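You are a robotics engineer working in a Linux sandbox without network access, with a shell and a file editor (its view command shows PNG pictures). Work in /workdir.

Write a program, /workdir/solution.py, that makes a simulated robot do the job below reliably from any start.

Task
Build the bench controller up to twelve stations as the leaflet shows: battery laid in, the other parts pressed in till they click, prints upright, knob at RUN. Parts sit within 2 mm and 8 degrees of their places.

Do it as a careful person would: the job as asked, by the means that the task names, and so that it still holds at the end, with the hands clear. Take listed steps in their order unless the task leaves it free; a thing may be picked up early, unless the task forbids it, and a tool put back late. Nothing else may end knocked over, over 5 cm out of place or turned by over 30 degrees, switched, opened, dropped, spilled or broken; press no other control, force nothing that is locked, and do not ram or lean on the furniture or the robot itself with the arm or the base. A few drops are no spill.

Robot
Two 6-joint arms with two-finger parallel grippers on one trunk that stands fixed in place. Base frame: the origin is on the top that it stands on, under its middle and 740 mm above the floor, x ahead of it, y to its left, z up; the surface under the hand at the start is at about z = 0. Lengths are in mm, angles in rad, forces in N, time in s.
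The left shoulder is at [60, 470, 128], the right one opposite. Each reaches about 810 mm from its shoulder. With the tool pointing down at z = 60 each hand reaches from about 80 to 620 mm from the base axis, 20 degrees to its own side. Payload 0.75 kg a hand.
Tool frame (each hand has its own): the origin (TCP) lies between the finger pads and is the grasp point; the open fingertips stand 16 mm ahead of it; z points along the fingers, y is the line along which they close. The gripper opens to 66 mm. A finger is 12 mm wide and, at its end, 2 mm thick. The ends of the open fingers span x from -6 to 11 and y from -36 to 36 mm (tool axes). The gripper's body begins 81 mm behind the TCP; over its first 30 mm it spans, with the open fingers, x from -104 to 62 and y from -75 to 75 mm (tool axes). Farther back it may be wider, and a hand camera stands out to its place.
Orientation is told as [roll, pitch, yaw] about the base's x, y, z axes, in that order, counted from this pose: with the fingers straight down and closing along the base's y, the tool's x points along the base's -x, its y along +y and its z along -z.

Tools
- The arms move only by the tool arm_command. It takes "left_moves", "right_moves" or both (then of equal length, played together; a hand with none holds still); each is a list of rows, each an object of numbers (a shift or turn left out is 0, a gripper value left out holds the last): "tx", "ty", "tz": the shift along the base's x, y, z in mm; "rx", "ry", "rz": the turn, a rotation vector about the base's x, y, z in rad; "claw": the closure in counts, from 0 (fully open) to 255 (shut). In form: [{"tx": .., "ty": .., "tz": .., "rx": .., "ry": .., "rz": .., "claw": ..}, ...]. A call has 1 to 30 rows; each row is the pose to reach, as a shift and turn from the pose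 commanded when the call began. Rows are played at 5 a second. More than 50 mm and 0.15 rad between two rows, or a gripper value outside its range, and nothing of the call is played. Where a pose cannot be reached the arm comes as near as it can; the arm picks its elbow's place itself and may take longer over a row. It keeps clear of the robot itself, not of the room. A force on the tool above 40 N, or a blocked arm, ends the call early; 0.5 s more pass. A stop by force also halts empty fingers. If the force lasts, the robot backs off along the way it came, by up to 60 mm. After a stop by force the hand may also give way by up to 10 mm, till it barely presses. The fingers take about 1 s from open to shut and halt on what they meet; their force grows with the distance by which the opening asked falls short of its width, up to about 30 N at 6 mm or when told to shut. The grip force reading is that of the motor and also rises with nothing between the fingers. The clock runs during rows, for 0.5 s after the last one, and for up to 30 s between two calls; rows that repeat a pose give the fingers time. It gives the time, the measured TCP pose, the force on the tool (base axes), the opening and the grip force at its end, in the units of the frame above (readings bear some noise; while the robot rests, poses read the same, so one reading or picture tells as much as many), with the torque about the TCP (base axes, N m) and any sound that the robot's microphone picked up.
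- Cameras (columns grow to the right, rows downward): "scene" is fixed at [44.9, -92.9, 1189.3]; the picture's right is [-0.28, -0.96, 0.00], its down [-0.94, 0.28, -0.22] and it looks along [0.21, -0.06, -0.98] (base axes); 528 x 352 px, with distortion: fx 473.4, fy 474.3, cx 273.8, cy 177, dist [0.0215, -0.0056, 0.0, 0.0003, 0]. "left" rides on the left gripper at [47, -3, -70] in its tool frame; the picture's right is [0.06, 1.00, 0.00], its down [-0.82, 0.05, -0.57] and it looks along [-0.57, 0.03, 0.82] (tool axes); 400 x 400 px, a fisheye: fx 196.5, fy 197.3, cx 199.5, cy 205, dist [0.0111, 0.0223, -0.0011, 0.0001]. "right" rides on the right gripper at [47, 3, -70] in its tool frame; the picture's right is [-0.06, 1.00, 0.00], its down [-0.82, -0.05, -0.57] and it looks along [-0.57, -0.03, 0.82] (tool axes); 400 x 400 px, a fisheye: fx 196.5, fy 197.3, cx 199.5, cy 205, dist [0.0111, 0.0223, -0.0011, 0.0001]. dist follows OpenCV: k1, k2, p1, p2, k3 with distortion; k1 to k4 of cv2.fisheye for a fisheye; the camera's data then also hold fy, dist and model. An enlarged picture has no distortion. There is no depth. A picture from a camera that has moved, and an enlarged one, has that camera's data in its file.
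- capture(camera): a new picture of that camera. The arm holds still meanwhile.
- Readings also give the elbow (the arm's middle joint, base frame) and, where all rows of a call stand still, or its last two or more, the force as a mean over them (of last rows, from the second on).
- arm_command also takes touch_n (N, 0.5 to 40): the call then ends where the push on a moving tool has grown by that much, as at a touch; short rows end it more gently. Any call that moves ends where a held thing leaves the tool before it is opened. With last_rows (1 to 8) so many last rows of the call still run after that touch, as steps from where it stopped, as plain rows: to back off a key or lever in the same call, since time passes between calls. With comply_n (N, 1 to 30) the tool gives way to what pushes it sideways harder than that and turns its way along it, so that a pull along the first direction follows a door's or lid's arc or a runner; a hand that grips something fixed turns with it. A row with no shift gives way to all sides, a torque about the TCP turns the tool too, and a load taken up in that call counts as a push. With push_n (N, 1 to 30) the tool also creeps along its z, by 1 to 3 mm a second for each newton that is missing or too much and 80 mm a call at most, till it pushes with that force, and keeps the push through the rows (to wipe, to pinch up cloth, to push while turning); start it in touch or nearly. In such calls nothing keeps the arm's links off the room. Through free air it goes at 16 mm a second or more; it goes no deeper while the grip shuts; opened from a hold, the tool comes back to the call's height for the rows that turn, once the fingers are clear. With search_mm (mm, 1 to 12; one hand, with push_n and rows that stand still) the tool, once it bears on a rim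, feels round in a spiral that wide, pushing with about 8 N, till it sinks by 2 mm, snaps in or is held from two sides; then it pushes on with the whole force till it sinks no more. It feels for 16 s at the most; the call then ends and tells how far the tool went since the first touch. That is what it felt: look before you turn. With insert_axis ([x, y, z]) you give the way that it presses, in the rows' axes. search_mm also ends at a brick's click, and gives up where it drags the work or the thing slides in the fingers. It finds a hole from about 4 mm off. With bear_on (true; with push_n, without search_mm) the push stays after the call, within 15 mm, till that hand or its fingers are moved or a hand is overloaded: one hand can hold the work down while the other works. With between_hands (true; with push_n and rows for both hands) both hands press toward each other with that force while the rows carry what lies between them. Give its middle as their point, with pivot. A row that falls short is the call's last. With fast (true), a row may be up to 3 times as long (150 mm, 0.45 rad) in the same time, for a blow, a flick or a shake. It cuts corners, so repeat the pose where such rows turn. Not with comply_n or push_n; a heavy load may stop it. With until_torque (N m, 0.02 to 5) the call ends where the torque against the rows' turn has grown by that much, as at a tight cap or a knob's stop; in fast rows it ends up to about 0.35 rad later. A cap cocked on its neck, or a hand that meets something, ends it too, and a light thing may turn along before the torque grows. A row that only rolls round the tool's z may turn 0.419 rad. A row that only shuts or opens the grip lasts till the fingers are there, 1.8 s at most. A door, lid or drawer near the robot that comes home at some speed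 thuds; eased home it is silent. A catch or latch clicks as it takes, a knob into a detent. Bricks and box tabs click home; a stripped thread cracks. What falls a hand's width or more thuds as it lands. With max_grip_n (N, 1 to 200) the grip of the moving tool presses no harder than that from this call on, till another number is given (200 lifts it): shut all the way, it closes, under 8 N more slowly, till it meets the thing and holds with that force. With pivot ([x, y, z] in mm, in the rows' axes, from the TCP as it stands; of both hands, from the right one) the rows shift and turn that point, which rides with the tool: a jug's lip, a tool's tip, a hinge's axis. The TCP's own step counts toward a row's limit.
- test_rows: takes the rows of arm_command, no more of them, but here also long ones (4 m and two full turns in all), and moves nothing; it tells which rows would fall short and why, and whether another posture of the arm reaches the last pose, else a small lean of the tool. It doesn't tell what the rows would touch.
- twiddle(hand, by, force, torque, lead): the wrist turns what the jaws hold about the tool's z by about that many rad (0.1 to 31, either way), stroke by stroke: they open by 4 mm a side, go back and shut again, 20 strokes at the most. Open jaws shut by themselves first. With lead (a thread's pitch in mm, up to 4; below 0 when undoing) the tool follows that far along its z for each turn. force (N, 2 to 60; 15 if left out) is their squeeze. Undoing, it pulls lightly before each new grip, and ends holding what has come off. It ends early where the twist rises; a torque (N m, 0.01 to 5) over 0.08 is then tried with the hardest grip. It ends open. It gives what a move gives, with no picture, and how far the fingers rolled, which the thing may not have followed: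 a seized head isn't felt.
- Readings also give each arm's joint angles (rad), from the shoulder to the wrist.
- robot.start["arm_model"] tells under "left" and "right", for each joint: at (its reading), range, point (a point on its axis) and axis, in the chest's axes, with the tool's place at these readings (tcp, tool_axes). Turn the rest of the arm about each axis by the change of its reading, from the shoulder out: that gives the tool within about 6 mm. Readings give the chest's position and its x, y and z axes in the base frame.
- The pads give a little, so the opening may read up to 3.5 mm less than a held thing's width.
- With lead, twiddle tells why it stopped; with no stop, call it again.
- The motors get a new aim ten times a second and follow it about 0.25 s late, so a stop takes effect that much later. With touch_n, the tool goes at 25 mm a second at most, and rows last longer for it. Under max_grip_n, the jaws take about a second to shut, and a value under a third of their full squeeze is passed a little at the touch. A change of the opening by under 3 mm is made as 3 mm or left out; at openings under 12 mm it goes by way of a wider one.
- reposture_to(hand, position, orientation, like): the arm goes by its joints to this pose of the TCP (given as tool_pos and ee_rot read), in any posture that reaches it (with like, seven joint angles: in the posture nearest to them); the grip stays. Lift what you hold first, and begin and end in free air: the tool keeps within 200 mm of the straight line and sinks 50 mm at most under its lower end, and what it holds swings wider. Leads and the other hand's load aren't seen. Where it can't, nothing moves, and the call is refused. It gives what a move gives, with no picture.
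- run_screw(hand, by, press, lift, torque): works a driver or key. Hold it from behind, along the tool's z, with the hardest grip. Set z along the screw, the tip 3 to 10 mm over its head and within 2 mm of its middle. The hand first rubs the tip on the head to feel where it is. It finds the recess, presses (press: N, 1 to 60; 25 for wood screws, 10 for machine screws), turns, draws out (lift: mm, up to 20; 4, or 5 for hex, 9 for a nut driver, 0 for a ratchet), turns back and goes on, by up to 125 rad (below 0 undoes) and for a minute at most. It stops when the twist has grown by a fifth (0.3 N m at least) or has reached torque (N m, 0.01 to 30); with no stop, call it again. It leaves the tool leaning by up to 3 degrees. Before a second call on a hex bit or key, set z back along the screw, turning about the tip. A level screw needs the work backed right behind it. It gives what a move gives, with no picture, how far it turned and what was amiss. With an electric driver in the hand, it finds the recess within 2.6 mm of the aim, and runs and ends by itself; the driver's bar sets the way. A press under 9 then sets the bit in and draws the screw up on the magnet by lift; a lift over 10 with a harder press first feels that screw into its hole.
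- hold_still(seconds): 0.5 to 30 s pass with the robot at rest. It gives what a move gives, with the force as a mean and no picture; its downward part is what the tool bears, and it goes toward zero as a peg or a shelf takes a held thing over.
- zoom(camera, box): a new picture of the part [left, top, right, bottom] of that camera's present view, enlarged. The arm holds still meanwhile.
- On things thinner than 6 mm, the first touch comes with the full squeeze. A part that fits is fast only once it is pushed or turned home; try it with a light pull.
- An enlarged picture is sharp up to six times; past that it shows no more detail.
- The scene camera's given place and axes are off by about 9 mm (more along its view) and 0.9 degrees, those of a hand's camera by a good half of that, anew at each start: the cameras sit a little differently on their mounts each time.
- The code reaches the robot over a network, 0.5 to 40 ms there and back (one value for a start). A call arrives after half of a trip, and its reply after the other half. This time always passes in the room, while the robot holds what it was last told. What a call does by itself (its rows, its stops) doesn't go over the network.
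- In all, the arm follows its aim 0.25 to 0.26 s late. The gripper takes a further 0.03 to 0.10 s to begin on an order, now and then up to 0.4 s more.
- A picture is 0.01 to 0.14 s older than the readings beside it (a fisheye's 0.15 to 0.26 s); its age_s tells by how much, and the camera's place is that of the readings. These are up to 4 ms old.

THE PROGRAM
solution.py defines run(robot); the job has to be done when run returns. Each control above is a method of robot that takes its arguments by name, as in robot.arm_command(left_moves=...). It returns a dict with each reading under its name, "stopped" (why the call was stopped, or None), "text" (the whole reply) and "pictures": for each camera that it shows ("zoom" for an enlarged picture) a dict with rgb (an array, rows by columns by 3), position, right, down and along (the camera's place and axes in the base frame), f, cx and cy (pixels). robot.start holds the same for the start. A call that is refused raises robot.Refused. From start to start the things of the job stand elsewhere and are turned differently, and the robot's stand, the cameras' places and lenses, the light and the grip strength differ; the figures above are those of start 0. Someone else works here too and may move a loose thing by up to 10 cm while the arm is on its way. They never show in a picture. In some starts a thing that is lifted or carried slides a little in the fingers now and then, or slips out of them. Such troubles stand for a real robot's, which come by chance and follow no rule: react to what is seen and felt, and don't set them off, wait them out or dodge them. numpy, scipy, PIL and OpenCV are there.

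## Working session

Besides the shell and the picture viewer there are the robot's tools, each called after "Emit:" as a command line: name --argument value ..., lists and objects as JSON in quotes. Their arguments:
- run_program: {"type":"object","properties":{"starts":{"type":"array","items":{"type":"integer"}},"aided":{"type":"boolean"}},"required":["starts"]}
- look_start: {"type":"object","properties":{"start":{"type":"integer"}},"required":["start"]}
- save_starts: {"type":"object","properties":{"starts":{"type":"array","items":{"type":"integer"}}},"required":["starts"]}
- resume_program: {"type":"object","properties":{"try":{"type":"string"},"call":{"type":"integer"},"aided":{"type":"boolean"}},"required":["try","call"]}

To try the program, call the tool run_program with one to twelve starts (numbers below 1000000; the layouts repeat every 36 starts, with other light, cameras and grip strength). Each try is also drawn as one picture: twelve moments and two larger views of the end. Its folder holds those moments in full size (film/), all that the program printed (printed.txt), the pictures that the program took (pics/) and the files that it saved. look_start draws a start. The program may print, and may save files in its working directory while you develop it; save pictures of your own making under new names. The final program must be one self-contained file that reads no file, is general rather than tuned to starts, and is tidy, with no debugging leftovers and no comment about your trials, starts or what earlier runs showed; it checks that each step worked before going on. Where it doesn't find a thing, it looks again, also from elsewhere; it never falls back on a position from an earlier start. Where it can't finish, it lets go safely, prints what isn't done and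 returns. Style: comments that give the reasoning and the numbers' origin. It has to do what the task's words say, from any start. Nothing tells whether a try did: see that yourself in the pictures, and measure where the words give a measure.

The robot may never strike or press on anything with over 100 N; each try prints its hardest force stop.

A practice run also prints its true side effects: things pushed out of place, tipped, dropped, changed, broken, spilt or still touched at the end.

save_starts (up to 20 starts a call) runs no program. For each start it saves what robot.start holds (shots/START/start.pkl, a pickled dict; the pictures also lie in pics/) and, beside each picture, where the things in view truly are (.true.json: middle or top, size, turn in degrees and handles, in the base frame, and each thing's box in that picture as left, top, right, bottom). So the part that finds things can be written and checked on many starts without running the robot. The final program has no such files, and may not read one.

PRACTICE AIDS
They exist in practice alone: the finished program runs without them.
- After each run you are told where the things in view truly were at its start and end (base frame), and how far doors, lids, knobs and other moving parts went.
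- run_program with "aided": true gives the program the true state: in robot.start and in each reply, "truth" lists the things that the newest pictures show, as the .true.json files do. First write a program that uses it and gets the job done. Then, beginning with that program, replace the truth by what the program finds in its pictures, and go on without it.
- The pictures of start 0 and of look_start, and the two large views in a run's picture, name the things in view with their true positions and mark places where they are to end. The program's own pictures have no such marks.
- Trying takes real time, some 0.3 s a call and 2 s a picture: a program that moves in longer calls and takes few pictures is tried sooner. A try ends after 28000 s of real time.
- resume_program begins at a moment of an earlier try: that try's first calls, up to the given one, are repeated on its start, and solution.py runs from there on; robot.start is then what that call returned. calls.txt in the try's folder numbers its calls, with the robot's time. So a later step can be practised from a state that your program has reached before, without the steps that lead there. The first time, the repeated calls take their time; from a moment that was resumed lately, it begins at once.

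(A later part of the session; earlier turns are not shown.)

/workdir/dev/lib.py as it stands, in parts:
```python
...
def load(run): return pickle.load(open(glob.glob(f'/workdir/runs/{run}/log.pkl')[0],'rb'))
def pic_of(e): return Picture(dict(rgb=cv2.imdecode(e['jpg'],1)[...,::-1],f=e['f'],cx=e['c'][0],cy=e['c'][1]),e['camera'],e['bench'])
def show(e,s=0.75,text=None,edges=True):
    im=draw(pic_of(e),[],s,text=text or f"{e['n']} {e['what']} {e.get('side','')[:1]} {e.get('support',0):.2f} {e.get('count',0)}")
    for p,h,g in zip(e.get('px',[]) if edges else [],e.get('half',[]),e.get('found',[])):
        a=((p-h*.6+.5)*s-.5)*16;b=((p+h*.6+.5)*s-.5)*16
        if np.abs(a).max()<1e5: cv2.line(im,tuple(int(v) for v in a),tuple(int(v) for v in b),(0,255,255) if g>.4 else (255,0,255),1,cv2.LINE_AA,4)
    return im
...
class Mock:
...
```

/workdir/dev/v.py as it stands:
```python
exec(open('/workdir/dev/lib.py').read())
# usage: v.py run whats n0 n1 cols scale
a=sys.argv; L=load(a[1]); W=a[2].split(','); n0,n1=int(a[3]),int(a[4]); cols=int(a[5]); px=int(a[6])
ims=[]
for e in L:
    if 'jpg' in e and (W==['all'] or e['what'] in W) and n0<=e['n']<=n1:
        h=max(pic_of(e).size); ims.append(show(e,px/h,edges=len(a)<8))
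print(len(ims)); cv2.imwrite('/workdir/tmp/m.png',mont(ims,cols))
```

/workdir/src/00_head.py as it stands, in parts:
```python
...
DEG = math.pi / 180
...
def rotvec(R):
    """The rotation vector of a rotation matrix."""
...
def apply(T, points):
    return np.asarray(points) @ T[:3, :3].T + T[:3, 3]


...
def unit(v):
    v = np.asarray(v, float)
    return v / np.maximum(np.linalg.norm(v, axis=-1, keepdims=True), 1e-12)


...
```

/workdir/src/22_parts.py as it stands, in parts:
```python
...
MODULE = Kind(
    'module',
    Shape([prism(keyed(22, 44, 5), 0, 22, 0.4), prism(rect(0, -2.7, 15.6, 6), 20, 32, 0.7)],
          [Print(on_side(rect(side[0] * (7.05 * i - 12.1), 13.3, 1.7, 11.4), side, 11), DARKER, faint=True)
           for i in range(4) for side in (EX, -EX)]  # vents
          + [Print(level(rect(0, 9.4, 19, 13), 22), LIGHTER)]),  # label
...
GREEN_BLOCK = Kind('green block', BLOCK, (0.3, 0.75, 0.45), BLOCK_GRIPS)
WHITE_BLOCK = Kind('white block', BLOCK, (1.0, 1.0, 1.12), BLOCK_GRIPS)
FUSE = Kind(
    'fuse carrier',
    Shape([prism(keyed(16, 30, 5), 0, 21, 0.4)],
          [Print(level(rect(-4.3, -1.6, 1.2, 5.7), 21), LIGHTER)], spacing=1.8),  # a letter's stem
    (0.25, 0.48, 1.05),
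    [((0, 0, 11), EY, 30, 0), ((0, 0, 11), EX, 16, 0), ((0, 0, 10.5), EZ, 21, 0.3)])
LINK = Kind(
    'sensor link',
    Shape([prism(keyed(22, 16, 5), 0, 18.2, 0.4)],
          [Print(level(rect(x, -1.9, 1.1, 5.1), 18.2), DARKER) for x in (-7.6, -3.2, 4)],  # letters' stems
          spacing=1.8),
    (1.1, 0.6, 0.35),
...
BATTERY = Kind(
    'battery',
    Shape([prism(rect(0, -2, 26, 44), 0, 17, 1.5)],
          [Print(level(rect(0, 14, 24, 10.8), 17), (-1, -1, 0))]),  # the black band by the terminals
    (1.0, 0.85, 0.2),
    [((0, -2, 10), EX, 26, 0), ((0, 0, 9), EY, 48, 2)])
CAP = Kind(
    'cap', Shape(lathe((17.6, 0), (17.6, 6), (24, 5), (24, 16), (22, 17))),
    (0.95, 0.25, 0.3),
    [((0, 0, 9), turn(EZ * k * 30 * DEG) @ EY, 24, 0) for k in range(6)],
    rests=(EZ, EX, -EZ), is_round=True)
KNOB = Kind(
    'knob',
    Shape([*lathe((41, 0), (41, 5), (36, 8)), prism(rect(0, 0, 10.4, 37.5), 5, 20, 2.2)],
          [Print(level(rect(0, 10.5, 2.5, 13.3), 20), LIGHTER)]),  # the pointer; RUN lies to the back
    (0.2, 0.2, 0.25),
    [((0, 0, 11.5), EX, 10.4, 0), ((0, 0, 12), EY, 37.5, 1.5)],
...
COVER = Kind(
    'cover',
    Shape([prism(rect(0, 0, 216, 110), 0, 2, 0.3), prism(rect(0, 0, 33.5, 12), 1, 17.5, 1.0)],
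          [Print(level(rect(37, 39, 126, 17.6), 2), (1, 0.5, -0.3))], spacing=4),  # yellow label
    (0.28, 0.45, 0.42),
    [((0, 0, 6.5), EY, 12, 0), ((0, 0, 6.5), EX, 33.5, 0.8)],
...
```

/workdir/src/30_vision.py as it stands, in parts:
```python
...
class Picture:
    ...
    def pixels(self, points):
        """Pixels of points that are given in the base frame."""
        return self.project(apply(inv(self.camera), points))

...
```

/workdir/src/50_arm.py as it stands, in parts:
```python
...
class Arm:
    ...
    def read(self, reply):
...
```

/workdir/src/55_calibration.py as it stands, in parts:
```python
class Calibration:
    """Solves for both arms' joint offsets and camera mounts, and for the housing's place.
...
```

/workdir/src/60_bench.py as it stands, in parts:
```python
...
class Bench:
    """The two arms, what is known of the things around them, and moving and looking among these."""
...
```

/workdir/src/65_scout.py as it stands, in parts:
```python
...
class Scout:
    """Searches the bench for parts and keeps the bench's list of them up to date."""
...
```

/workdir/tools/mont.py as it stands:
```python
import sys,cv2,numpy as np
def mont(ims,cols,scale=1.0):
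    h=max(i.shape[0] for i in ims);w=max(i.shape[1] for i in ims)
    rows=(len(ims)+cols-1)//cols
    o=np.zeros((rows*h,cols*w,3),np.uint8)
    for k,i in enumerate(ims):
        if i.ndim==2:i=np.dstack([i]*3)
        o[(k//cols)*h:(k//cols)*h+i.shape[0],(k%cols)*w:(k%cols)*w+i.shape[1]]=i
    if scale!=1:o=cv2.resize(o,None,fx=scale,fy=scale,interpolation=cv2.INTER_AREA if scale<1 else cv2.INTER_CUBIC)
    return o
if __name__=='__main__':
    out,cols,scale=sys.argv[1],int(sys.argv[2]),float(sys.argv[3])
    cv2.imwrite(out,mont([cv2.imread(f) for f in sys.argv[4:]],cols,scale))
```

Emit:
run_program --starts '[1,3,6,10,11,13,15,16]' --aided true

```text
start 1: the program ran to its end; ended at 575 s after 568 calls; force stops 0; side effects: none; picture: runs/014_start1/film.png
truly, at the start (base frame, mm): backup battery middle [487.0, 339.0, 9.0], turned 12.0 degrees; two-station module middle [328.0, 436.0, 11.0], turned -97.0 degrees; two-station module middle [402.0, 325.0, 11.0], turned -22.0 degrees; two-station module middle [111.0, 137.0, 11.0], turned -96.0 degrees; two-station module middle [182.0, 176.0, 11.0], turned -115.0 degrees; two-station module middle [405.0, 577.0, 11.0], turned -121.0 degrees; two-station module middle [320.0, 271.0, 11.0], turned 123.0 degrees; green terminal block middle [520.0, -55.0, 10.0], turned 154.0 degrees; green terminal block middle [234.0, -370.0, 10.0], turned -56.0 degrees; green terminal block middle [391.0, -184.0, 10.0], turned -100.0 degrees; green terminal block middle [193.0, 95.0, 10.0], turned 42.0 degrees; green terminal block middle [317.0, -188.0, 10.0], turned 120.0 degrees; green terminal block middle [156.0, -80.0, 10.0], turned 31.0 degrees; white terminal block middle [257.0,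 -214.0, 10.0], turned 44.0 degrees; blue fuse carrier middle [301.0, 336.0, 8.0], turned 35.0 degrees; red blanking cap middle [456.0, 235.0, 9.0], turned 129.0 degrees
truly, at the end (base frame, mm): backup battery middle [487.0, 339.0, 9.0], turned 12.0 degrees; two-station module middle [328.0, 436.0, 11.0], turned -97.0 degrees; two-station module middle [402.0, 325.0, 11.0], turned -22.0 degrees; two-station module middle [111.0, 137.0, 11.0], turned -96.0 degrees; two-station module middle [182.0, 176.0, 11.0], turned -115.0 degrees; two-station module middle [405.0, 577.0, 11.0], turned -121.0 degrees; two-station module middle [320.0, 271.0, 11.0], turned 123.0 degrees; green terminal block middle [520.0, -55.0, 10.0], turned 154.0 degrees; green terminal block middle [391.0, -184.0, 10.0], turned -100.0 degrees; green terminal block middle [193.0, 95.0, 10.0], turned 42.0 degrees; green terminal block middle [317.0, -188.0, 10.0], turned 120.0 degrees; green terminal block middle [156.0, -80.0, 10.0], turned 31.0 degrees; white terminal block middle [257.0, -214.0, 10.0], turned 44.0 degrees; blue fuse carrier middle [301.0, 336.0, 8.0], turned 35.0 degrees; red blanking cap middle [456.0, 235.0, 9.0], turned 129.0 degrees; red blanking cap middle [219.0, 275.0, 9.0], turned 120.0 degrees

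start 3: the program ran to its end; ended at 552 s after 532 calls; force stops 0; side effects: none; picture: runs/014_start3/film.png
truly, at the start (base frame, mm): backup battery middle [371.0, 459.0, 9.0], turned -79.0 degrees; two-station module middle [468.0, 326.0, 11.0], turned 34.0 degrees; two-station module middle [220.0, 456.0, 11.0], turned -102.0 degrees; two-station module middle [380.0, 398.0, 11.0], turned -175.0 degrees; two-station module middle [128.0, 208.0, 11.0], turned -88.0 degrees; two-station module middle [237.0, 538.0, 11.0], turned 151.0 degrees; two-station module middle [313.0, 559.0, 11.0], turned -60.0 degrees; green terminal block middle [233.0, -354.0, 10.0], turned 144.0 degrees; green terminal block middle [208.0, -269.0, 10.0], turned -178.0 degrees; green terminal block middle [76.0, -295.0, 10.0], turned 53.0 degrees; green terminal block middle [216.0, -187.0, 10.0], turned 134.0 degrees; green terminal block middle [306.0, -405.0, 10.0], turned 61.0 degrees; green terminal block middle [298.0, -131.0, 10.0], turned 133.0 degrees; white terminal block middle [138.0, -75.0, 10.0], turned 135.0 degrees; blue fuse carrier middle [179.0, 361.0, 8.0], turned -42.0 degrees; orange sensor link middle [145.0, 285.0, 9.0], turned -47.0 degrees
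truly, at the end (base frame, mm): backup battery middle [371.0, 459.0, 9.0], turned -79.0 degrees; two-station module middle [468.0, 326.0, 11.0], turned 34.0 degrees; two-station module middle [220.0, 456.0, 11.0], turned -102.0 degrees; two-station module middle [380.0, 398.0, 11.0], turned -175.0 degrees; two-station module middle [128.0, 208.0, 11.0], turned -88.0 degrees; two-station module middle [237.0, 538.0, 11.0], turned 151.0 degrees; two-station module middle [313.0, 559.0, 11.0], turned -60.0 degrees; green terminal block middle [233.0, -354.0, 10.0], turned 144.0 degrees; green terminal block middle [208.0, -269.0, 10.0], turned -178.0 degrees; green terminal block middle [76.0, -295.0, 10.0], turned 53.0 degrees; green terminal block middle [216.0, -187.0, 10.0], turned 134.0 degrees; green terminal block middle [306.0, -405.0, 10.0], turned 61.0 degrees; green terminal block middle [298.0, -131.0, 10.0], turned 133.0 degrees; white terminal block middle [138.0, -75.0, 10.0], turned 135.0 degrees; blue fuse carrier middle [179.0, 361.0, 8.0], turned -42.0 degrees; orange sensor link middle [145.0, 285.0, 9.0], turned -47.0 degrees

start 6: the program ran to its end; ended at 543 s after 545 calls; force stops 0; side effects: none; picture: runs/014_start6/film.png
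truly, at the start (base frame, mm): backup battery middle [372.0, 281.0, 9.0], turned -49.0 degrees; two-station module middle [568.0, 399.0, 11.0], turned -131.0 degrees; two-station module middle [128.0, 97.0, 11.0], turned -9.0 degrees; two-station module middle [111.0, 197.0, 11.0], turned -45.0 degrees; two-station module middle [260.0, 367.0, 11.0], turned 166.0 degrees; two-station module middle [233.0, 530.0, 11.0], turned -20.0 degrees; two-station module middle [407.0, 388.0, 11.0], turned -98.0 degrees; green terminal block middle [113.0, -348.0, 10.0], turned -98.0 degrees; green terminal block middle [120.0, -215.0, 10.0], turned 140.0 degrees; green terminal block middle [385.0, -185.0, 10.0], turned -129.0 degrees; green terminal block middle [293.0, -319.0, 10.0], turned -50.0 degrees; green terminal block middle [154.0, -23.0, 10.0], turned 143.0 degrees; green terminal block middle [336.0, -459.0, 10.0], turned -175.0 degrees; white terminal block middle [423.0, -377.0, 10.0], turned -110.0 degrees; blue fuse carrier middle [161.0, 378.0, 8.0], turned -98.0 degrees; orange sensor link middle [267.0, 259.0, 9.0], turned -129.0 degrees
truly, at the end (base frame, mm): backup battery middle [372.0, 281.0, 9.0], turned -49.0 degrees; two-station module middle [568.0, 399.0, 11.0], turned -131.0 degrees; two-station module middle [128.0, 97.0, 11.0], turned -9.0 degrees; two-station module middle [111.0, 197.0, 11.0], turned -45.0 degrees; two-station module middle [260.0, 367.0, 11.0], turned 166.0 degrees; two-station module middle [233.0, 530.0, 11.0], turned -20.0 degrees; two-station module middle [407.0, 388.0, 11.0], turned -98.0 degrees; green terminal block middle [113.0, -348.0, 10.0], turned -98.0 degrees; green terminal block middle [120.0,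 -215.0, 10.0], turned 140.0 degrees; green terminal block middle [385.0, -185.0, 10.0], turned -129.0 degrees; green terminal block middle [293.0, -319.0, 10.0], turned -50.0 degrees; green terminal block middle [154.0, -23.0, 10.0], turned 143.0 degrees; green terminal block middle [336.0, -459.0, 10.0], turned -175.0 degrees; white terminal block middle [423.0, -377.0, 10.0], turned -110.0 degrees; blue fuse carrier middle [161.0, 378.0, 8.0], turned -98.0 degrees; orange sensor link middle [267.0, 259.0, 9.0], turned -129.0 degrees

start 10: the program ran to its end; ended at 564 s after 560 calls; force stops 0; side effects: none; picture: runs/014_start10/film.png
truly, at the start (base frame, mm): backup battery middle [382.0, 360.0, 9.0], turned -72.0 degrees; two-station module middle [374.0, 281.0, 11.0], turned 180.0 degrees; two-station module middle [384.0, 493.0, 11.0], turned -49.0 degrees; two-station module middle [110.0, 105.0, 11.0], turned -78.0 degrees; two-station module middle [455.0, 214.0, 11.0], turned -153.0 degrees; two-station module middle [321.0, 138.0, 11.0], turned 128.0 degrees; green terminal block middle [203.0, -435.0, 10.0], turned -171.0 degrees; green terminal block middle [248.0, -477.0, 10.0], turned -129.0 degrees; green terminal block middle [161.0, -125.0, 10.0], turned 118.0 degrees; green terminal block middle [487.0, -257.0, 10.0], turned -91.0 degrees; green terminal block middle [417.0, -399.0, 10.0], turned 150.0 degrees; green terminal block middle [313.0, -389.0, 10.0], turned 120.0 degrees; white terminal block middle [313.0, -266.0, 10.0], turned -22.0 degrees; blue fuse carrier middle [172.0, 290.0, 8.0], turned -169.0 degrees; orange sensor link middle [533.0, 88.0, 9.0], turned -165.0 degrees; red blanking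 cap middle [517.0, 164.0, 9.0], turned -75.0 degrees
truly, at the end (base frame, mm): backup battery middle [382.0, 360.0, 9.0], turned -72.0 degrees; two-station module middle [510.0, 2.0, 11.0], turned 46.0 degrees; two-station module middle [374.0, 281.0, 11.0], turned 180.0 degrees; two-station module middle [384.0, 493.0, 11.0], turned -49.0 degrees; two-station module middle [110.0, 105.0, 11.0], turned -78.0 degrees; two-station module middle [455.0, 214.0, 11.0], turned -153.0 degrees; two-station module middle [321.0, 138.0, 11.0], turned 128.0 degrees; green terminal block middle [203.0, -435.0, 10.0], turned -171.0 degrees; green terminal block middle [248.0, -477.0, 10.0], turned -129.0 degrees; green terminal block middle [161.0, -125.0, 10.0], turned 118.0 degrees; green terminal block middle [487.0, -257.0, 10.0], turned -91.0 degrees; green terminal block middle [417.0, -399.0, 10.0], turned 150.0 degrees; green terminal block middle [313.0, -389.0, 10.0], turned 120.0 degrees; blue fuse carrier middle [172.0, 290.0, 8.0], turned -169.0 degrees; orange sensor link middle [533.0, 88.0, 9.0], turned -165.0 degrees; red blanking cap middle [517.0, 164.0, 9.0], turned -75.0 degrees

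start 11: the program ran to its end; ended at 599 s after 580 calls; force stops 0; side effects: none; picture: runs/014_start11/film.png
truly, at the start (base frame, mm): backup battery middle [529.0, -163.0, 9.0], turned -52.0 degrees; two-station module middle [374.0, 242.0, 11.0], turned -66.0 degrees; two-station module middle [177.0, -80.0, 11.0], turned -175.0 degrees; two-station module middle [427.0, 113.0, 11.0], turned 47.0 degrees; two-station module middle [496.0, 212.0, 11.0], turned 100.0 degrees; two-station module middle [344.0, 110.0, 11.0], turned 21.0 degrees; two-station module middle [113.0, 88.0, 11.0], turned 72.0 degrees; green terminal block middle [166.0, -342.0, 10.0], turned 145.0 degrees; green terminal block middle [190.0, -560.0, 10.0], turned -128.0 degrees; green terminal block middle [144.0, -186.0, 10.0], turned -161.0 degrees; green terminal block middle [107.0, -231.0, 10.0], turned 144.0 degrees; green terminal block middle [291.0, -442.0, 10.0], turned -133.0 degrees; white terminal block middle [317.0, -536.0, 10.0], turned 146.0 degrees; blue fuse carrier middle [252.0, 71.0, 8.0], turned -28.0 degrees; orange sensor link middle [116.0, 204.0, 9.0], turned -19.0 degrees; red blanking cap middle [289.0, 260.0, 9.0], turned -125.0 degrees
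truly, at the end (base frame, mm): backup battery middle [529.0, -163.0, 9.0], turned -52.0 degrees; two-station module middle [374.0, 242.0, 11.0], turned -66.0 degrees; two-station module middle [177.0, -80.0, 11.0], turned -175.0 degrees; two-station module middle [393.0, 56.0, 11.0], turned 35.0 degrees; two-station module middle [496.0, 212.0, 11.0], turned 100.0 degrees; two-station module middle [344.0, 110.0, 11.0], turned 21.0 degrees; two-station module middle [113.0, 88.0, 11.0], turned 72.0 degrees; green terminal block middle [166.0, -342.0, 10.0], turned 145.0 degrees; green terminal block middle [190.0, -560.0, 10.0], turned -128.0 degrees; green terminal block middle [144.0, -186.0, 10.0], turned -161.0 degrees; green terminal block middle [107.0, -231.0, 10.0], turned 144.0 degrees; green terminal block middle [291.0, -442.0, 10.0], turned -133.0 degrees; white terminal block middle [317.0, -536.0, 10.0], turned 146.0 degrees; blue fuse carrier middle [252.0, 71.0, 8.0], turned -28.0 degrees; orange sensor link middle [116.0, 204.0, 9.0], turned -19.0 degrees; red blanking cap middle [289.0, 260.0, 9.0], turned -125.0 degrees

start 13: the program ran to its end; ended at 593 s after 598 calls; force stops 0; side effects: none; picture: runs/014_start13/film.png
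truly, at the start (base frame, mm): backup battery middle [434.0, 305.0, 9.0], turned 163.0 degrees; two-station module middle [128.0, 352.0, 11.0], turned 173.0 degrees; two-station module middle [165.0, 2.0, 11.0], turned -66.0 degrees; two-station module middle [237.0, 287.0, 11.0], turned -128.0 degrees; two-station module middle [98.0, 125.0, 11.0], turned 168.0 degrees; two-station module middle [351.0, 432.0, 11.0], turned -24.0 degrees; two-station module middle [645.0, 400.0, 11.0], turned 41.0 degrees; green terminal block middle [511.0, -85.0, 10.0], turned -36.0 degrees; green terminal block middle [216.0, -397.0, 10.0], turned -52.0 degrees; green terminal block middle [193.0, -234.0, 10.0], turned -171.0 degrees; green terminal block middle [64.0, -241.0, 10.0], turned 5.0 degrees; green terminal block middle [386.0, -169.0, 10.0], turned 43.0 degrees; green terminal block middle [101.0, -78.0, 10.0], turned -89.0 degrees; white terminal block middle [70.0, -289.0, 10.0], turned -27.0 degrees; blue fuse carrier middle [209.0, 360.0, 8.0], turned 42.0 degrees; orange sensor link middle [331.0, 232.0, 9.0], turned -22.0 degrees
truly, at the end (base frame, mm): backup battery middle [434.0, 305.0, 9.0], turned 163.0 degrees; two-station module middle [128.0, 352.0, 11.0], turned 173.0 degrees; two-station module middle [165.0, 2.0, 11.0], turned -66.0 degrees; two-station module middle [237.0, 287.0, 11.0], turned -128.0 degrees; two-station module middle [98.0, 125.0, 11.0], turned 168.0 degrees; two-station module middle [351.0, 432.0, 11.0], turned -24.0 degrees; two-station module middle [645.0, 400.0, 11.0], turned 41.0 degrees; green terminal block middle [511.0, -85.0, 10.0], turned -36.0 degrees; green terminal block middle [193.0, -234.0, 10.0],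 turned -171.0 degrees; green terminal block middle [64.0, -241.0, 10.0], turned 5.0 degrees; green terminal block middle [386.0, -169.0, 10.0], turned 43.0 degrees; green terminal block middle [101.0, -78.0, 10.0], turned -89.0 degrees; white terminal block middle [70.0, -289.0, 10.0], turned -27.0 degrees; blue fuse carrier middle [209.0, 360.0, 8.0], turned 42.0 degrees; orange sensor link middle [331.0, 232.0, 9.0], turned -22.0 degrees; red blanking cap middle [456.0, 234.0, 9.0], turned -53.0 degrees

start 15: the program ran to its end; ended at 583 s after 578 calls; force stops 0; side effects: none; picture: runs/014_start15/film.png
truly, at the start (base frame, mm): backup battery middle [532.0, 24.0, 9.0], turned -50.0 degrees; two-station module middle [245.0, 259.0, 11.0], turned -129.0 degrees; two-station module middle [541.0, 117.0, 11.0], turned -128.0 degrees; two-station module middle [393.0, 180.0, 11.0], turned 35.0 degrees; two-station module middle [174.0, 66.0, 11.0], turned 13.0 degrees; two-station module middle [183.0, 398.0, 11.0], turned -165.0 degrees; two-station module middle [270.0, 429.0, 11.0], turned 163.0 degrees; green terminal block middle [202.0, -79.0, 10.0], turned -4.0 degrees; green terminal block middle [198.0, -15.0, 10.0], turned 113.0 degrees; green terminal block middle [190.0, -398.0, 10.0], turned -117.0 degrees; green terminal block middle [134.0, -124.0, 10.0], turned 66.0 degrees; green terminal block middle [226.0, -363.0, 10.0], turned -100.0 degrees; green terminal block middle [414.0, -290.0, 10.0], turned -56.0 degrees; white terminal block middle [231.0, -490.0, 10.0], turned -18.0 degrees; blue fuse carrier middle [549.0, 400.0, 8.0], turned 11.0 degrees; orange sensor link middle [484.0, 292.0, 9.0], turned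 -159.0 degrees
truly, at the end (base frame, mm): backup battery middle [532.0, 24.0, 9.0], turned -50.0 degrees; two-station module middle [245.0, 259.0, 11.0], turned -129.0 degrees; two-station module middle [541.0, 117.0, 11.0], turned -128.0 degrees; two-station module middle [393.0, 180.0, 11.0], turned 35.0 degrees; two-station module middle [174.0, 66.0, 11.0], turned 13.0 degrees; two-station module middle [183.0, 398.0, 11.0], turned -165.0 degrees; two-station module middle [270.0, 429.0, 11.0], turned 163.0 degrees; green terminal block middle [202.0, -79.0, 10.0], turned -4.0 degrees; green terminal block middle [198.0, -15.0, 10.0], turned 113.0 degrees; green terminal block middle [190.0, -398.0, 10.0], turned -117.0 degrees; green terminal block middle [134.0, -124.0, 10.0], turned 66.0 degrees; green terminal block middle [226.0, -363.0, 10.0], turned -100.0 degrees; green terminal block middle [414.0, -290.0, 10.0], turned -56.0 degrees; white terminal block middle [231.0, -490.0, 10.0], turned -18.0 degrees; red blanking cap middle [477.0, 224.0, 9.0], turned -32.0 degrees; red blanking cap middle [293.0, 189.0, 9.0], turned -50.0 degrees

start 16: the program ran to its end; ended at 245 s after 296 calls; force stops 2, the hardest at 46 N; side effects: none; picture: runs/014_start16/film.png
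truly, at the start (base frame, mm): backup battery middle [341.0, 84.0, 9.0], turned 19.0 degrees; two-station module middle [334.0, 342.0, 11.0], turned -49.0 degrees; two-station module middle [84.0, 201.0, 11.0], turned 78.0 degrees; two-station module middle [237.0, 252.0, 11.0], turned -92.0 degrees; two-station module middle [171.0, 369.0, 11.0], turned -111.0 degrees; two-station module middle [55.0, 117.0, 11.0], turned -64.0 degrees; two-station module middle [492.0, 55.0, 11.0], turned 59.0 degrees; green terminal block middle [190.0, -97.0, 10.0], turned 173.0 degrees; green terminal block middle [193.0, -633.0, 10.0], turned -83.0 degrees; green terminal block middle [533.0, -298.0, 10.0], turned -1.0 degrees; green terminal block middle [397.0, -383.0, 10.0], turned -39.0 degrees; green terminal block middle [126.0, -349.0, 10.0], turned 120.0 degrees; green terminal block middle [208.0, -379.0, 10.0], turned -27.0 degrees; white terminal block middle [285.0, -617.0, 10.0], turned 136.0 degrees; blue fuse carrier middle [419.0, 280.0, 8.0], turned 149.0 degrees; orange sensor link middle [253.0, 137.0, 9.0], turned -80.0 degrees
truly, at the end (base frame, mm): backup battery middle [341.0, 84.0, 9.0], turned 19.0 degrees; two-station module middle [334.0, 342.0, 11.0], turned -49.0 degrees; two-station module middle [84.0, 201.0, 11.0], turned 78.0 degrees; two-station module middle [237.0, 252.0, 11.0], turned -92.0 degrees; two-station module middle [171.0, 369.0, 11.0], turned -111.0 degrees; two-station module middle [55.0, 117.0, 11.0], turned -64.0 degrees; two-station module middle [492.0, 55.0, 11.0], turned 59.0 degrees; green terminal block middle [190.0, -97.0, 10.0], turned 173.0 degrees; green terminal block middle [193.0, -633.0, 10.0], turned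 -83.0 degrees; green terminal block middle [533.0, -298.0, 10.0], turned -1.0 degrees; green terminal block middle [397.0, -383.0, 10.0], turned -39.0 degrees; green terminal block middle [126.0, -349.0, 10.0], turned 120.0 degrees; green terminal block middle [208.0, -379.0, 10.0], turned -27.0 degrees; white terminal block middle [285.0, -617.0, 10.0], turned 136.0 degrees; blue fuse carrier middle [419.0, 280.0, 8.0], turned 149.0 degrees; orange sensor link middle [253.0, 137.0, 9.0], turned -80.0 degrees
Passing over a view: the left arm fell short: out of reach.
```

```bash
cd /workdir; for s in 1 3 6 10 11 13 15 16; do echo == $s; cut -c1-200 runs/014_start$s/trace.txt | grep -v 'not where' | head -12; grep -c 'not where' runs/014_start$s/trace.txt; done; python dev/v.py '014*16' scene,fingers,housing 0 60 6 250
```

```text
== 1
  69  109.8 calibrated [np.float64(0.52), np.float64(0.87), np.float64(0.94), np.float64(0.86), np.float64(0.8), np.float64(0.88), np.float64(0.88), np.float64(0.79), np.float64(0.81), np.float64(0.88
 393  318.1 surveyed 34 []
 568  574.5 examined 20 ['sensor link']
 568  574.5 cpu 105.323615771
14
== 3
  64  101.0 calibrated [np.float64(0.51), np.float64(0.8), np.float64(0.93), np.float64(0.93), np.float64(0.76), np.float64(0.77), np.float64(0.83), np.float64(0.82), np.float64(0.8), np.float64(0.63)
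 353  298.8 surveyed 33 []
 532  552.1 examined 22 []
 532  552.1 cpu 88.821311962
11
== 6
  68  111.1 calibrated [np.float64(0.53), np.float64(0.86), np.float64(0.91), np.float64(0.84), np.float64(0.81), np.float64(0.85), np.float64(0.72), np.float64(0.78), np.float64(0.7), np.float64(0.89
 381  315.3 surveyed 34 []
 545  542.5 examined 18 ['battery', 'white block']
 545  542.5 cpu 88.120930568
16
== 10
  70  111.4 calibrated [np.float64(0.53), np.float64(0.93), np.float64(0.93), np.float64(0.77), np.float64(0.66), np.float64(0.73), np.float64(0.69), np.float64(0.76), np.float64(0.71), np.float64(0.8
 390  315.4 surveyed 34 []
 547  546.0    > right hand out of reach, approached as far as the arm can: row 5 (row 5: the arm would meet the robot's body; short by 5.0 mm and 0.157 rad)
 547  546.0 the right arm fell short: out of reach
 560  564.0 examined 19 ['green block']
 560  564.0 cpu 101.347537331
15
== 11
  68  108.2 calibrated [np.float64(0.52), np.float64(0.93), np.float64(0.93), np.float64(0.85), np.float64(0.87), np.float64(0.83), np.float64(0.83), np.float64(0.8), np.float64(0.89), np.float64(0.91
 410  344.3 surveyed 32 []
 506  494.2 no clear way for the right arm
 532  530.9 no clear way for the right arm
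 580  598.8 examined 22 ['module']
 580  598.8 cpu 93.99908749900001
10
== 13
  71  110.2 calibrated [np.float64(0.5), np.float64(0.92), np.float64(0.92), np.float64(0.79), np.float64(0.74), np.float64(0.78), np.float64(0.66), np.float64(0.78), np.float64(0.78), np.float64(0.85
 403  329.8 surveyed 42 ['cap']
 598  592.7 examined 19 ['cap']
 598  592.7 cpu 102.373534692
23
== 15
  68  108.4 calibrated [np.float64(0.56), np.float64(0.92), np.float64(0.93), np.float64(0.84), np.float64(0.7), np.float64(0.87), np.float64(0.72), np.float64(0.8), np.float64(0.72), np.float64(0.9),
 391  322.5 surveyed 41 []
 459  418.1 no clear way for the left arm
 485  459.1    > left hand out of reach, approached as far as the arm can: row 2 (row 2: the arm is stretched; short by 9.0 mm and 0.0 rad)
 485  459.1 the left arm fell short: out of reach
 509  492.4    > right hand out of reach, approached as far as the arm can: row 6 (row 6: the arm would meet the robot's body; short by 3.0 mm and 0.14 rad)
 509  492.4 the right arm fell short: out of reach
 578  582.8 examined 20 []
 578  582.8 cpu 99.10485071299999
21
== 16
  32   43.1 calibrated [np.float64(0.17), np.float64(0.93), np.float64(0.92), np.float64(0.11), np.float64(0.11), np.float64(0.14), np.float64(0.88), np.float64(0.75), np.float64(0.75), np.float64(0.8
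 156  115.6    > left hand out of reach, approached as far as the arm can: row 11 (row 11: the arm would meet the robot's body; short by 29.0 mm and 0.087 rad)
 244  168.7 surveyed 18 ['cover', 'battery', 'green block', 'knob']
 285  226.5    > left hand out of reach, approached as far as the arm can: row 6 (row 6: the arm would meet the robot's body; short by 10.0 mm and 0.07 rad)
 285  226.5 the left arm fell short: out of reach
 286  227.6    > left hand out of reach, approached as far as the arm can: row 2 (row 2: the arm would meet the robot's body; short by 6.0 mm and 0.07 rad)
 286  227.6 the left arm fell short: out of reach
 287  228.5    > left hand out of reach, approached as far as the arm can: row 2 (row 2: the arm would meet the robot's body; short by 24.0 mm and 0.0 rad)
 287  228.5 the left arm fell short: out of reach
 288  229.5    > left hand out of reach, approached as far as the arm can: row 2 (row 2: the arm would meet the robot's body; short by 28.0 mm and 0.017 rad)
 288  229.5 the left arm fell short: out of reach
 289  230.3    > left hand out of reach, approached as far as the arm can: row 1 (row 1: the arm would meet the robot's body; short by 37.0 mm and 0.07 rad)
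9
10
```

View /workdir/tmp/m.png

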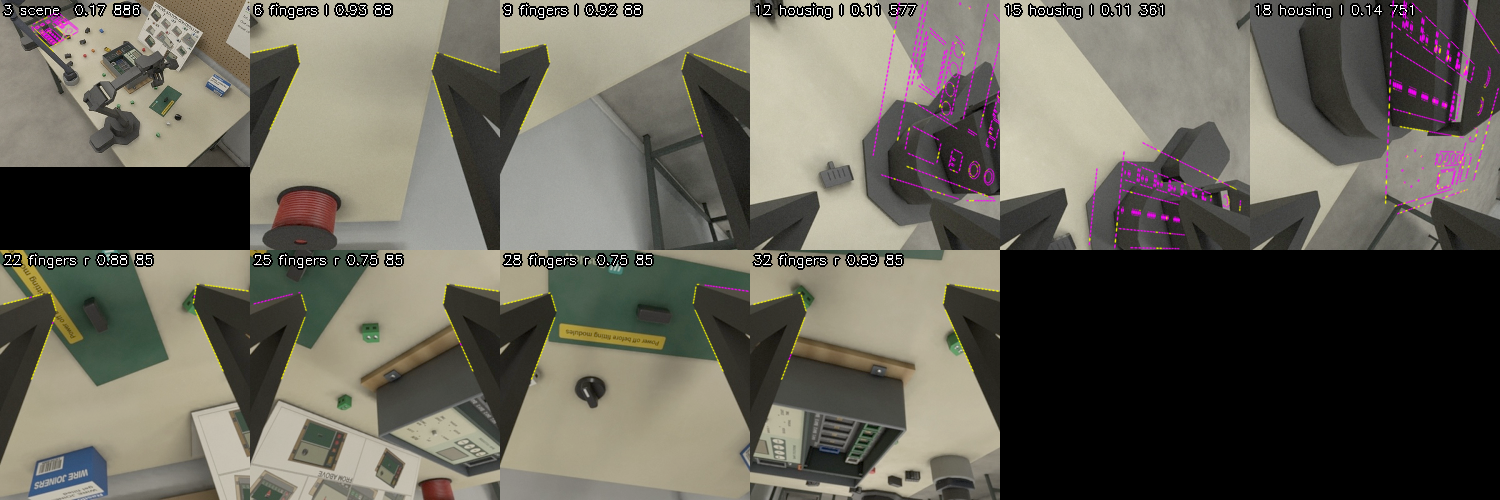

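```bash
cd /workdir
cat > dev/ds.py <<'EOF'
exec(open('/workdir/dev/lib.py').read())
np.set_printoptions(precision=2,suppress=True,linewidth=200)
NAMES={'backup battery':BATTERY,'two-station module':MODULE,'green terminal block':GREEN_BLOCK,'white terminal block':WHITE_BLOCK,'blue fuse carrier':FUSE,'orange sensor link':LINK,'red blanking cap':CAP}
KIND={k.name:k for k in Scout.KINDS}
def world(L):
    c=[e for e in L if e['what']=='cal'][0];m=Mock();m.start['pictures']['scene']['position']=c['scene'];b=Bench(m);b.calibration=Calibration(b.arms,c['H']);b.calibration.housing=c['H'];b.leaflet=c['leaflet']
    for a,(o,s,mo) in zip(b.arms,c['arms']): a.offsets,a.stand,a.mount=o,s,mo
    return b
def truths(L):
    out=[]
    for e in L:
        if e['what']=='truth':
            for t in e['truth']:
                k=NAMES.get(t['name'])
                if k is None: k=KNOB if 'knob' in t['name'] else COVER if 'cover' in t['name'] else None
                if k and not any(k is o[0] and np.linalg.norm(o[1]-t['centre'])<6 for o in out): out.append((k,np.array(t['centre']),t['yaw']))
    return out
def arm_at(b,e):
    a=b.arms[e['side']=='right'];a.q=e['q'];a.opening=e['opening'];return a
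RUNS=['014_start%d'%k for k in (1,3,6,10,11,13,15)]
EOF
cat > dev/t.py <<'EOF'
exec(open('/workdir/dev/ds.py').read())
import collections
ims=[];cols=collections.defaultdict(list)
for r in RUNS:
    L=load(r);T=truths(L);print(r,len(T),collections.Counter(t[0].name[:5] for t in T),'scans',sum(e['what']=='scan' for e in L),'ident',collections.Counter(e['name'][:5] for e in L if e['what']=='identify'))
    for n,X,lead in [e for e in L if e['what']=='parts'][0]['parts']:
        m=apply(X,KIND[n].shape.middle)
        if not any(t[0].name==n and np.linalg.norm(t[1]-m)<8 for t in T): print('   extra',n,m,round(lead))
    for e in L:
        if e['what']=='check' and (any(t[0].name==e['name'] and np.linalg.norm(t[1]-e['point'])<8 for t in T) or e['name'] in('knob','cover') and e['lead']>10):
            p=pic_of(e);k=KIND[e['name']];m=np.zeros(p.rgb.shape[:2],np.uint8)
            for s in k.shape.solids: cv2.fillConvexPoly(m,cv2.convexHull(p.pixels(apply(e['T'],s.corners)).astype(np.int32)),1)
            cols[k.name].append(np.median((p.rgb[m>0]+4)/p.bench,0))
    ims+=[show(e,260/max(pic_of(e).size)) for e in L if e['what']=='scan'][:6][::2][:3]
for k,v in cols.items():
    v=np.array(v);n=np.linalg.norm(v,axis=1);m=np.median(unit(v),0);print(k,len(v),m*np.median(n),'bright',np.percentile(n/np.median(n),[0,10,90,100]),'hue err',np.percentile(np.linalg.norm(unit(v)-m,axis=1),[50,90,100]))
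cv2.imwrite('tmp/m.png',mont(ims[:18],6))
EOF
python dev/t.py
```

```text
014_start1 18 Counter({'modul': 6, 'green': 6, 'senso': 2, 'batte': 1, 'white': 1, 'fuse ': 1, 'cap': 1}) scans 43 ident Counter({'white': 83, 'modul': 62, 'cover': 16, 'batte': 11, 'green': 9, 'senso': 5, 'knob': 2, 'cap': 2, 'fuse ': 1})
   extra cover [ 395.45 -346.12    8.68] 90
   extra knob [ 205.96 -212.79   10.1 ] 55
   extra cap [218.16 277.52   8.47] 310
   extra white block [313.19 445.56   9.53] 3
014_start3 16 Counter({'modul': 6, 'green': 6, 'batte': 1, 'white': 1, 'fuse ': 1, 'senso': 1}) scans 41 ident Counter({'white': 79, 'modul': 48, 'batte': 11, 'cover': 9, 'green': 6, 'senso': 3, 'cap': 2, 'knob': 1, 'fuse ': 1})
   extra knob [ 333.83 -311.92   10.78] 64
   extra cap [402.59 310.94   8.39] 280
   extra cover [ 496.02 -213.59    8.76] 264
   extra cap [477.86 126.1    8.53] 297
   extra cover [ 498.79 -211.34    8.82] 8
014_start6 16 Counter({'modul': 6, 'green': 6, 'batte': 1, 'white': 1, 'fuse ': 1, 'senso': 1}) scans 47 ident Counter({'white': 92, 'modul': 41, 'cover': 10, 'batte': 9, 'green': 7, 'senso': 6, 'cap': 2, 'knob': 1, 'fuse ': 1})
   extra knob [ 100.9  -134.25    9.99] 68
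   extra cover [ 549.86 -312.88    8.7 ] 360
   extra cap [455.58 286.82   8.37] 326
   extra cap [445.46 481.88   7.85] 271
014_start10 17 Counter({'modul': 6, 'green': 6, 'batte': 1, 'white': 1, 'fuse ': 1, 'senso': 1, 'cap': 1}) scans 43 ident Counter({'white': 82, 'modul': 65, 'cover': 11, 'batte': 10, 'green': 7, 'knob': 5, 'senso': 4, 'cap': 2, 'fuse ': 1})
   extra green block [ 213.03 -432.06    8.7 ] 57
   extra green block [ 258.47 -474.21    8.79] 66
   extra green block [ 426.36 -394.98    9.55] 79
   extra knob [ 113.48 -154.86    9.73] 58
   extra cap [113.1   37.25   8.68] 303
   extra cover [ 518.15 -402.18    9.04] 134
   extra white block [ 320.28 -261.4     9.79] 23
   extra green block [ 322.12 -385.57    9.92] 51
014_start11 18 Counter({'modul': 7, 'green': 6, 'batte': 1, 'white': 1, 'fuse ': 1, 'senso': 1, 'cap': 1}) scans 52 ident Counter({'white': 93, 'modul': 52, 'cover': 10, 'batte': 9, 'green': 7, 'senso': 4, 'knob': 2, 'cap': 2, 'fuse ': 1})
   extra knob [ 253.41 -577.47   10.9 ] 65
   extra cover [ 474.16 -483.68    8.93] 300
   extra cap [588.27 130.76   8.47] 176
   extra cover [ 472.99 -485.02    8.37] 237
   extra white block [ 547.06 -407.04    9.54] 2
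014_start13 19 Counter({'modul': 6, 'green': 6, 'cap': 2, 'batte': 1, 'white': 1, 'fuse ': 1, 'senso': 1, 'knob': 1}) scans 49 ident Counter({'white': 96, 'modul': 50, 'batte': 14, 'green': 7, 'cover': 7, 'senso': 3, 'knob': 1, 'fuse ': 1, 'cap': 1})
   extra white block [108.53 135.56  10.  ] 4
   extra cover [ 462.84 -407.91    8.7 ] 221
014_start15 16 Counter({'modul': 6, 'green': 6, 'batte': 1, 'white': 1, 'fuse ': 1, 'senso': 1}) scans 49 ident Counter({'white': 90, 'modul': 46, 'cover': 11, 'batte': 9, 'green': 8, 'senso': 3, 'knob': 2, 'cap': 2, 'fuse ': 1})
   extra knob [ 319.19 -307.26   10.88] 50
   extra cap [287.56 190.15   8.28] 228
   extra cap [471.86 226.65   8.64] 240
   extra cover [ 511.58 -467.67    8.57] 31
module 82 [0.28 0.29 0.33] bright [0.69 0.85 1.39 3.23] hue err [0.02 0.04 0.08]
battery 11 [0.78 0.65 0.34] bright [0.66 0.85 1.12 1.18] hue err [0.05 0.12 0.15]
fuse carrier 14 [0.33 0.5  0.96] bright [0.75 0.82 1.13 1.17] hue err [0.05 0.07 0.08]
cap 8 [0.88 0.31 0.36] bright [0.81 0.88 1.35 1.38] hue err [0.06 0.14 0.15]
sensor link 14 [0.93 0.56 0.32] bright [0.75 0.81 1.16 1.4 ] hue err [0.03 0.13 0.41]
green block 76 [0.32 0.62 0.44] bright [0.61 0.78 1.27 1.55] hue err [0.04 0.09 0.11]
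white block 11 [0.68 0.69 0.73] bright [0.88 0.89 1.33 1.43] hue err [0.01 0.03 0.03]
knob 14 [0.21 0.22 0.25] bright [0.8  0.82 1.46 1.54] hue err [0.02 0.06 0.07]
cover 33 [0.31 0.47 0.44] bright [0.8  0.9  1.09 1.16] hue err [0.02 0.03 0.04]
```

View /workdir/tmp/m.png

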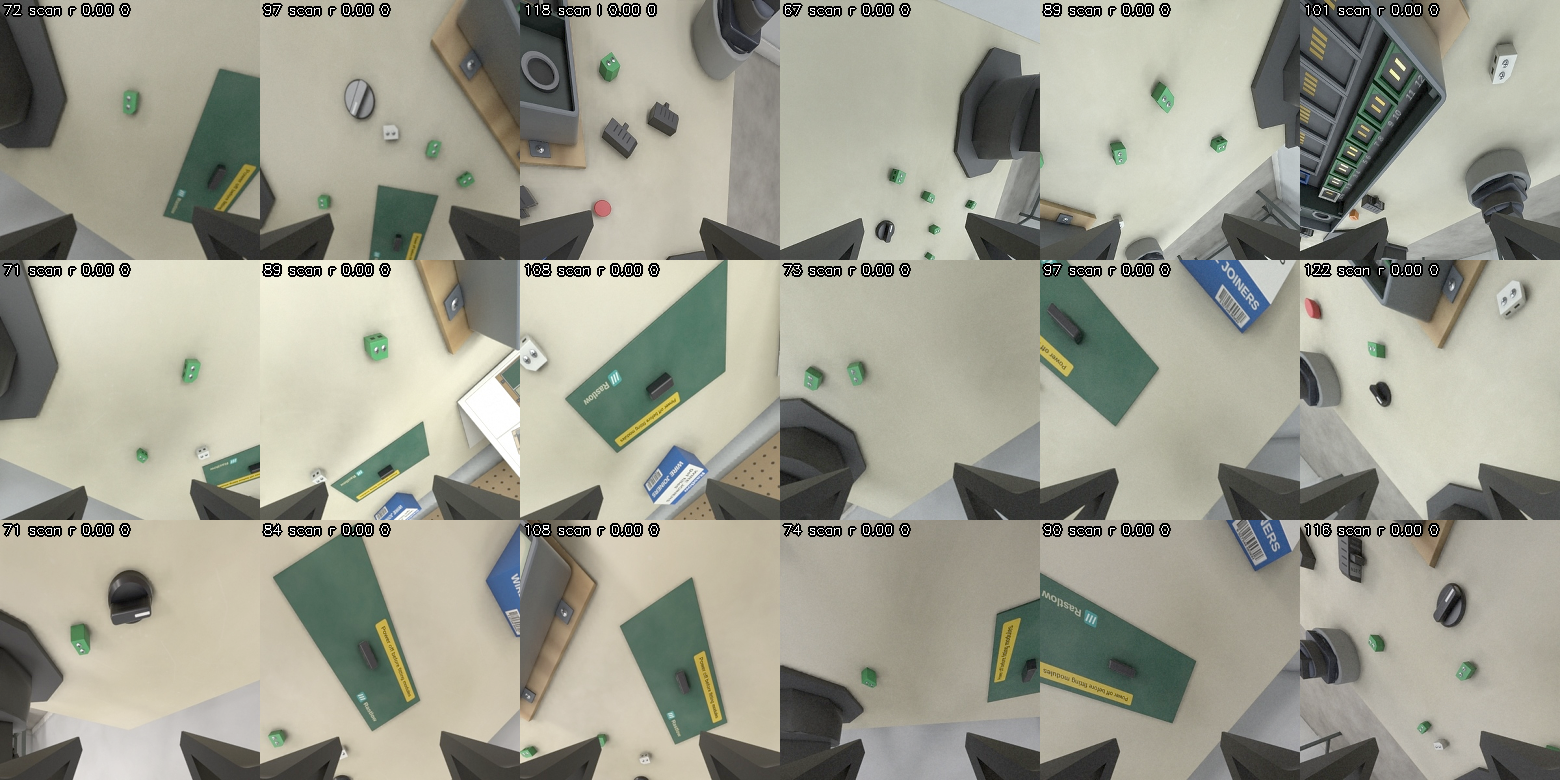

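```bash
cd /workdir && cat > dev/t.py <<'EOF'
exec(open('/workdir/dev/ds.py').read())
np.set_printoptions(precision=1)
for r in RUNS:
    L=load(r);T=truths(L);c=[e for e in L if e['what']=='cal'][0];x=c['x'];print(r,c['H'][:3,3],rotvec(c['H'])/DEG,'chest',[e for e in L if e['what']=='call'][0]['r']['chest position'])
    for i,s in enumerate(('left','right')):
        d=[apply(e['T'],KIND[e['name']].shape.middle)-t[1] for e in L if e['what']=='check' and e['side']==s and e['ok'] for t in T if t[0].name==e['name'] and t[0] is not BATTERY and np.linalg.norm(t[1]-e['point'])<16]
        print('  ',s[0],' '.join('%2d'%(100*e['support']) for e in L if e['what']=='housing' and e['side']==s),(x[18*i:18*i+18]*([1e3]*6+[1]*3+[1e3]*3+[1]*3+[1e3]*3)).round().astype(int),'err',np.mean(d,0),np.std(d,0))
EOF
python dev/t.py; python dev/v.py '014*10' housing 0 80 8 195
```

```text
014_start1 [356.1  53.5   0. ] [  0.   -0.  -89.5] chest [0.1, 0.1, 127.9]
   l 85 80 88 87 78 81 88 80 [  5  -3   3  16  24 -62   4   2  -3   6   3  -5   3  -1   0  -1   1   0] err [-0.9  2.8 -0. ] [1.5 1.  0.6]
   r 77 70 82 77 72 76 86 75 [ 15  -1  -6 -18 -38 -35   0   2   5   4  -4   0  -4   1  -1  -3   3   0] err [ 2.7  3.1 -1.2] [0.9 1.4 0.3]
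014_start3 [302.   99.5   0. ] [  0.  -0. -90.] chest [0.1, 0.1, 128.0]
   l 76 76 82 81 80 62 86 83 [  1  -3   1   2  20 -14   2   0   7   6  -3  -9   1  -1   0   1   3   0] err [-3.3 -0.5 -0.1] [0.6 0.6 0.4]
   r 82 90 81 87 91 72 [  2  -9  -3 -15  24  32  -9   2  -8   7   1  -3  -1   0   0  -2  12   0] err [-3.8 -0.4 -0.7] [0.7 0.7 0.4]
014_start6 [352.4  52.7   0.1] [  0.   -0.  -89.7] chest [-0.0, -0.0, 128.0]
   l 83 80 85 72 78 70 88 71 [ -3  -5  -6  25  25 -32  -1   0  -5  -4   7   4  -1   1  -1   1   7   0] err [-3.8  2.4  0. ] [1.2 1.1 0.5]
   r 79 79 81 80 81 83 87 79 [ -9  -6   0  47  13 -14  -1  -2  -7   7   1   3   3  -1  -1   2   3   0] err [-0.9  1.9 -1.1] [0.7 0.7 0.3]
014_start10 [360.1 -45.3   0. ] [ -0.   -0.  -89.4] chest [0.1, -0.0, 128.0]
   l 76 66 72 69 76 70 86 78 [ 7  4  1 12 14  1  2  0 -4  3 -4 -8  2  1  0  4 -5  0] err [2.4 5.1 0. ] [1.5 1.3 0.5]
   r 80 80 86 86 70 81 85 79 [  4  -3  -6  30 -53 -53   4  12 -10  -1   2  -6  -2  -2  -1   1   3   0] err [ 8.6  3.6 -0.7] [1.7 0.7 0.5]
014_start11 [ 356.8 -148.6   -0. ] [ -0.   -0.  -89.9] chest [-0.2, 0.1, 128.0]
   l 84 87 82 82 79 88 [-14   9  -8  43 -11  24  -4   1  -1   0  -5  -1  -3   0   0   2  -2   0] err [1.  0.7 0.2] [0.4 0.3 0.5]
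   r 72 83 87 88 74 78 85 79 [ -3  -2   0  10   9 -61   2   3 -13   4   1  -3   3   1   0   0   1   0] err [ 1.9  1.2 -0.9] [0.4 0.7 0.4]
014_start13 [356.3  48.4   0. ] [ -0.    0.  -90.1] chest [0.1, -0.0, 128.1]
   l 79 74 77 66 77 78 85 62 [-11   2  -3  29   9   8   0  -3   2  -5  -5  -2   2  -2   0   3  -1   0] err [ 1.2 -1.4  0. ] [0.5 0.6 0.6]
   r 83 78 87 81 81 83 87 75 [ 23   1   2 -83 -14 -58   4   2  -8   6   7   5  -2   3   0  -4  -3   0] err [ 0.7 -1.2 -0.9] [0.7 0.6 0.6]
014_start15 [350.3 -47.6   0. ] [ -0.    0.  -89.8] chest [0.1, -0.1, 128.0]
   l 83 69 86 72 79 72 89 80 [-12   4   0  49  33   0   0   5   5  -4   1   4  -1  -1  -1   6  -7   0] err [-5.8  2.  -0.1] [0.9 0.6 0.7]
   r 80 85 89 80 67 86 86 79 [ 6 -4  2 -4 23 10  3 -2 -6 -4  2  0  2  1  0 -1  3  0] err [-3.4  2.  -0.8] [0.5 0.2 0.3]
16
```

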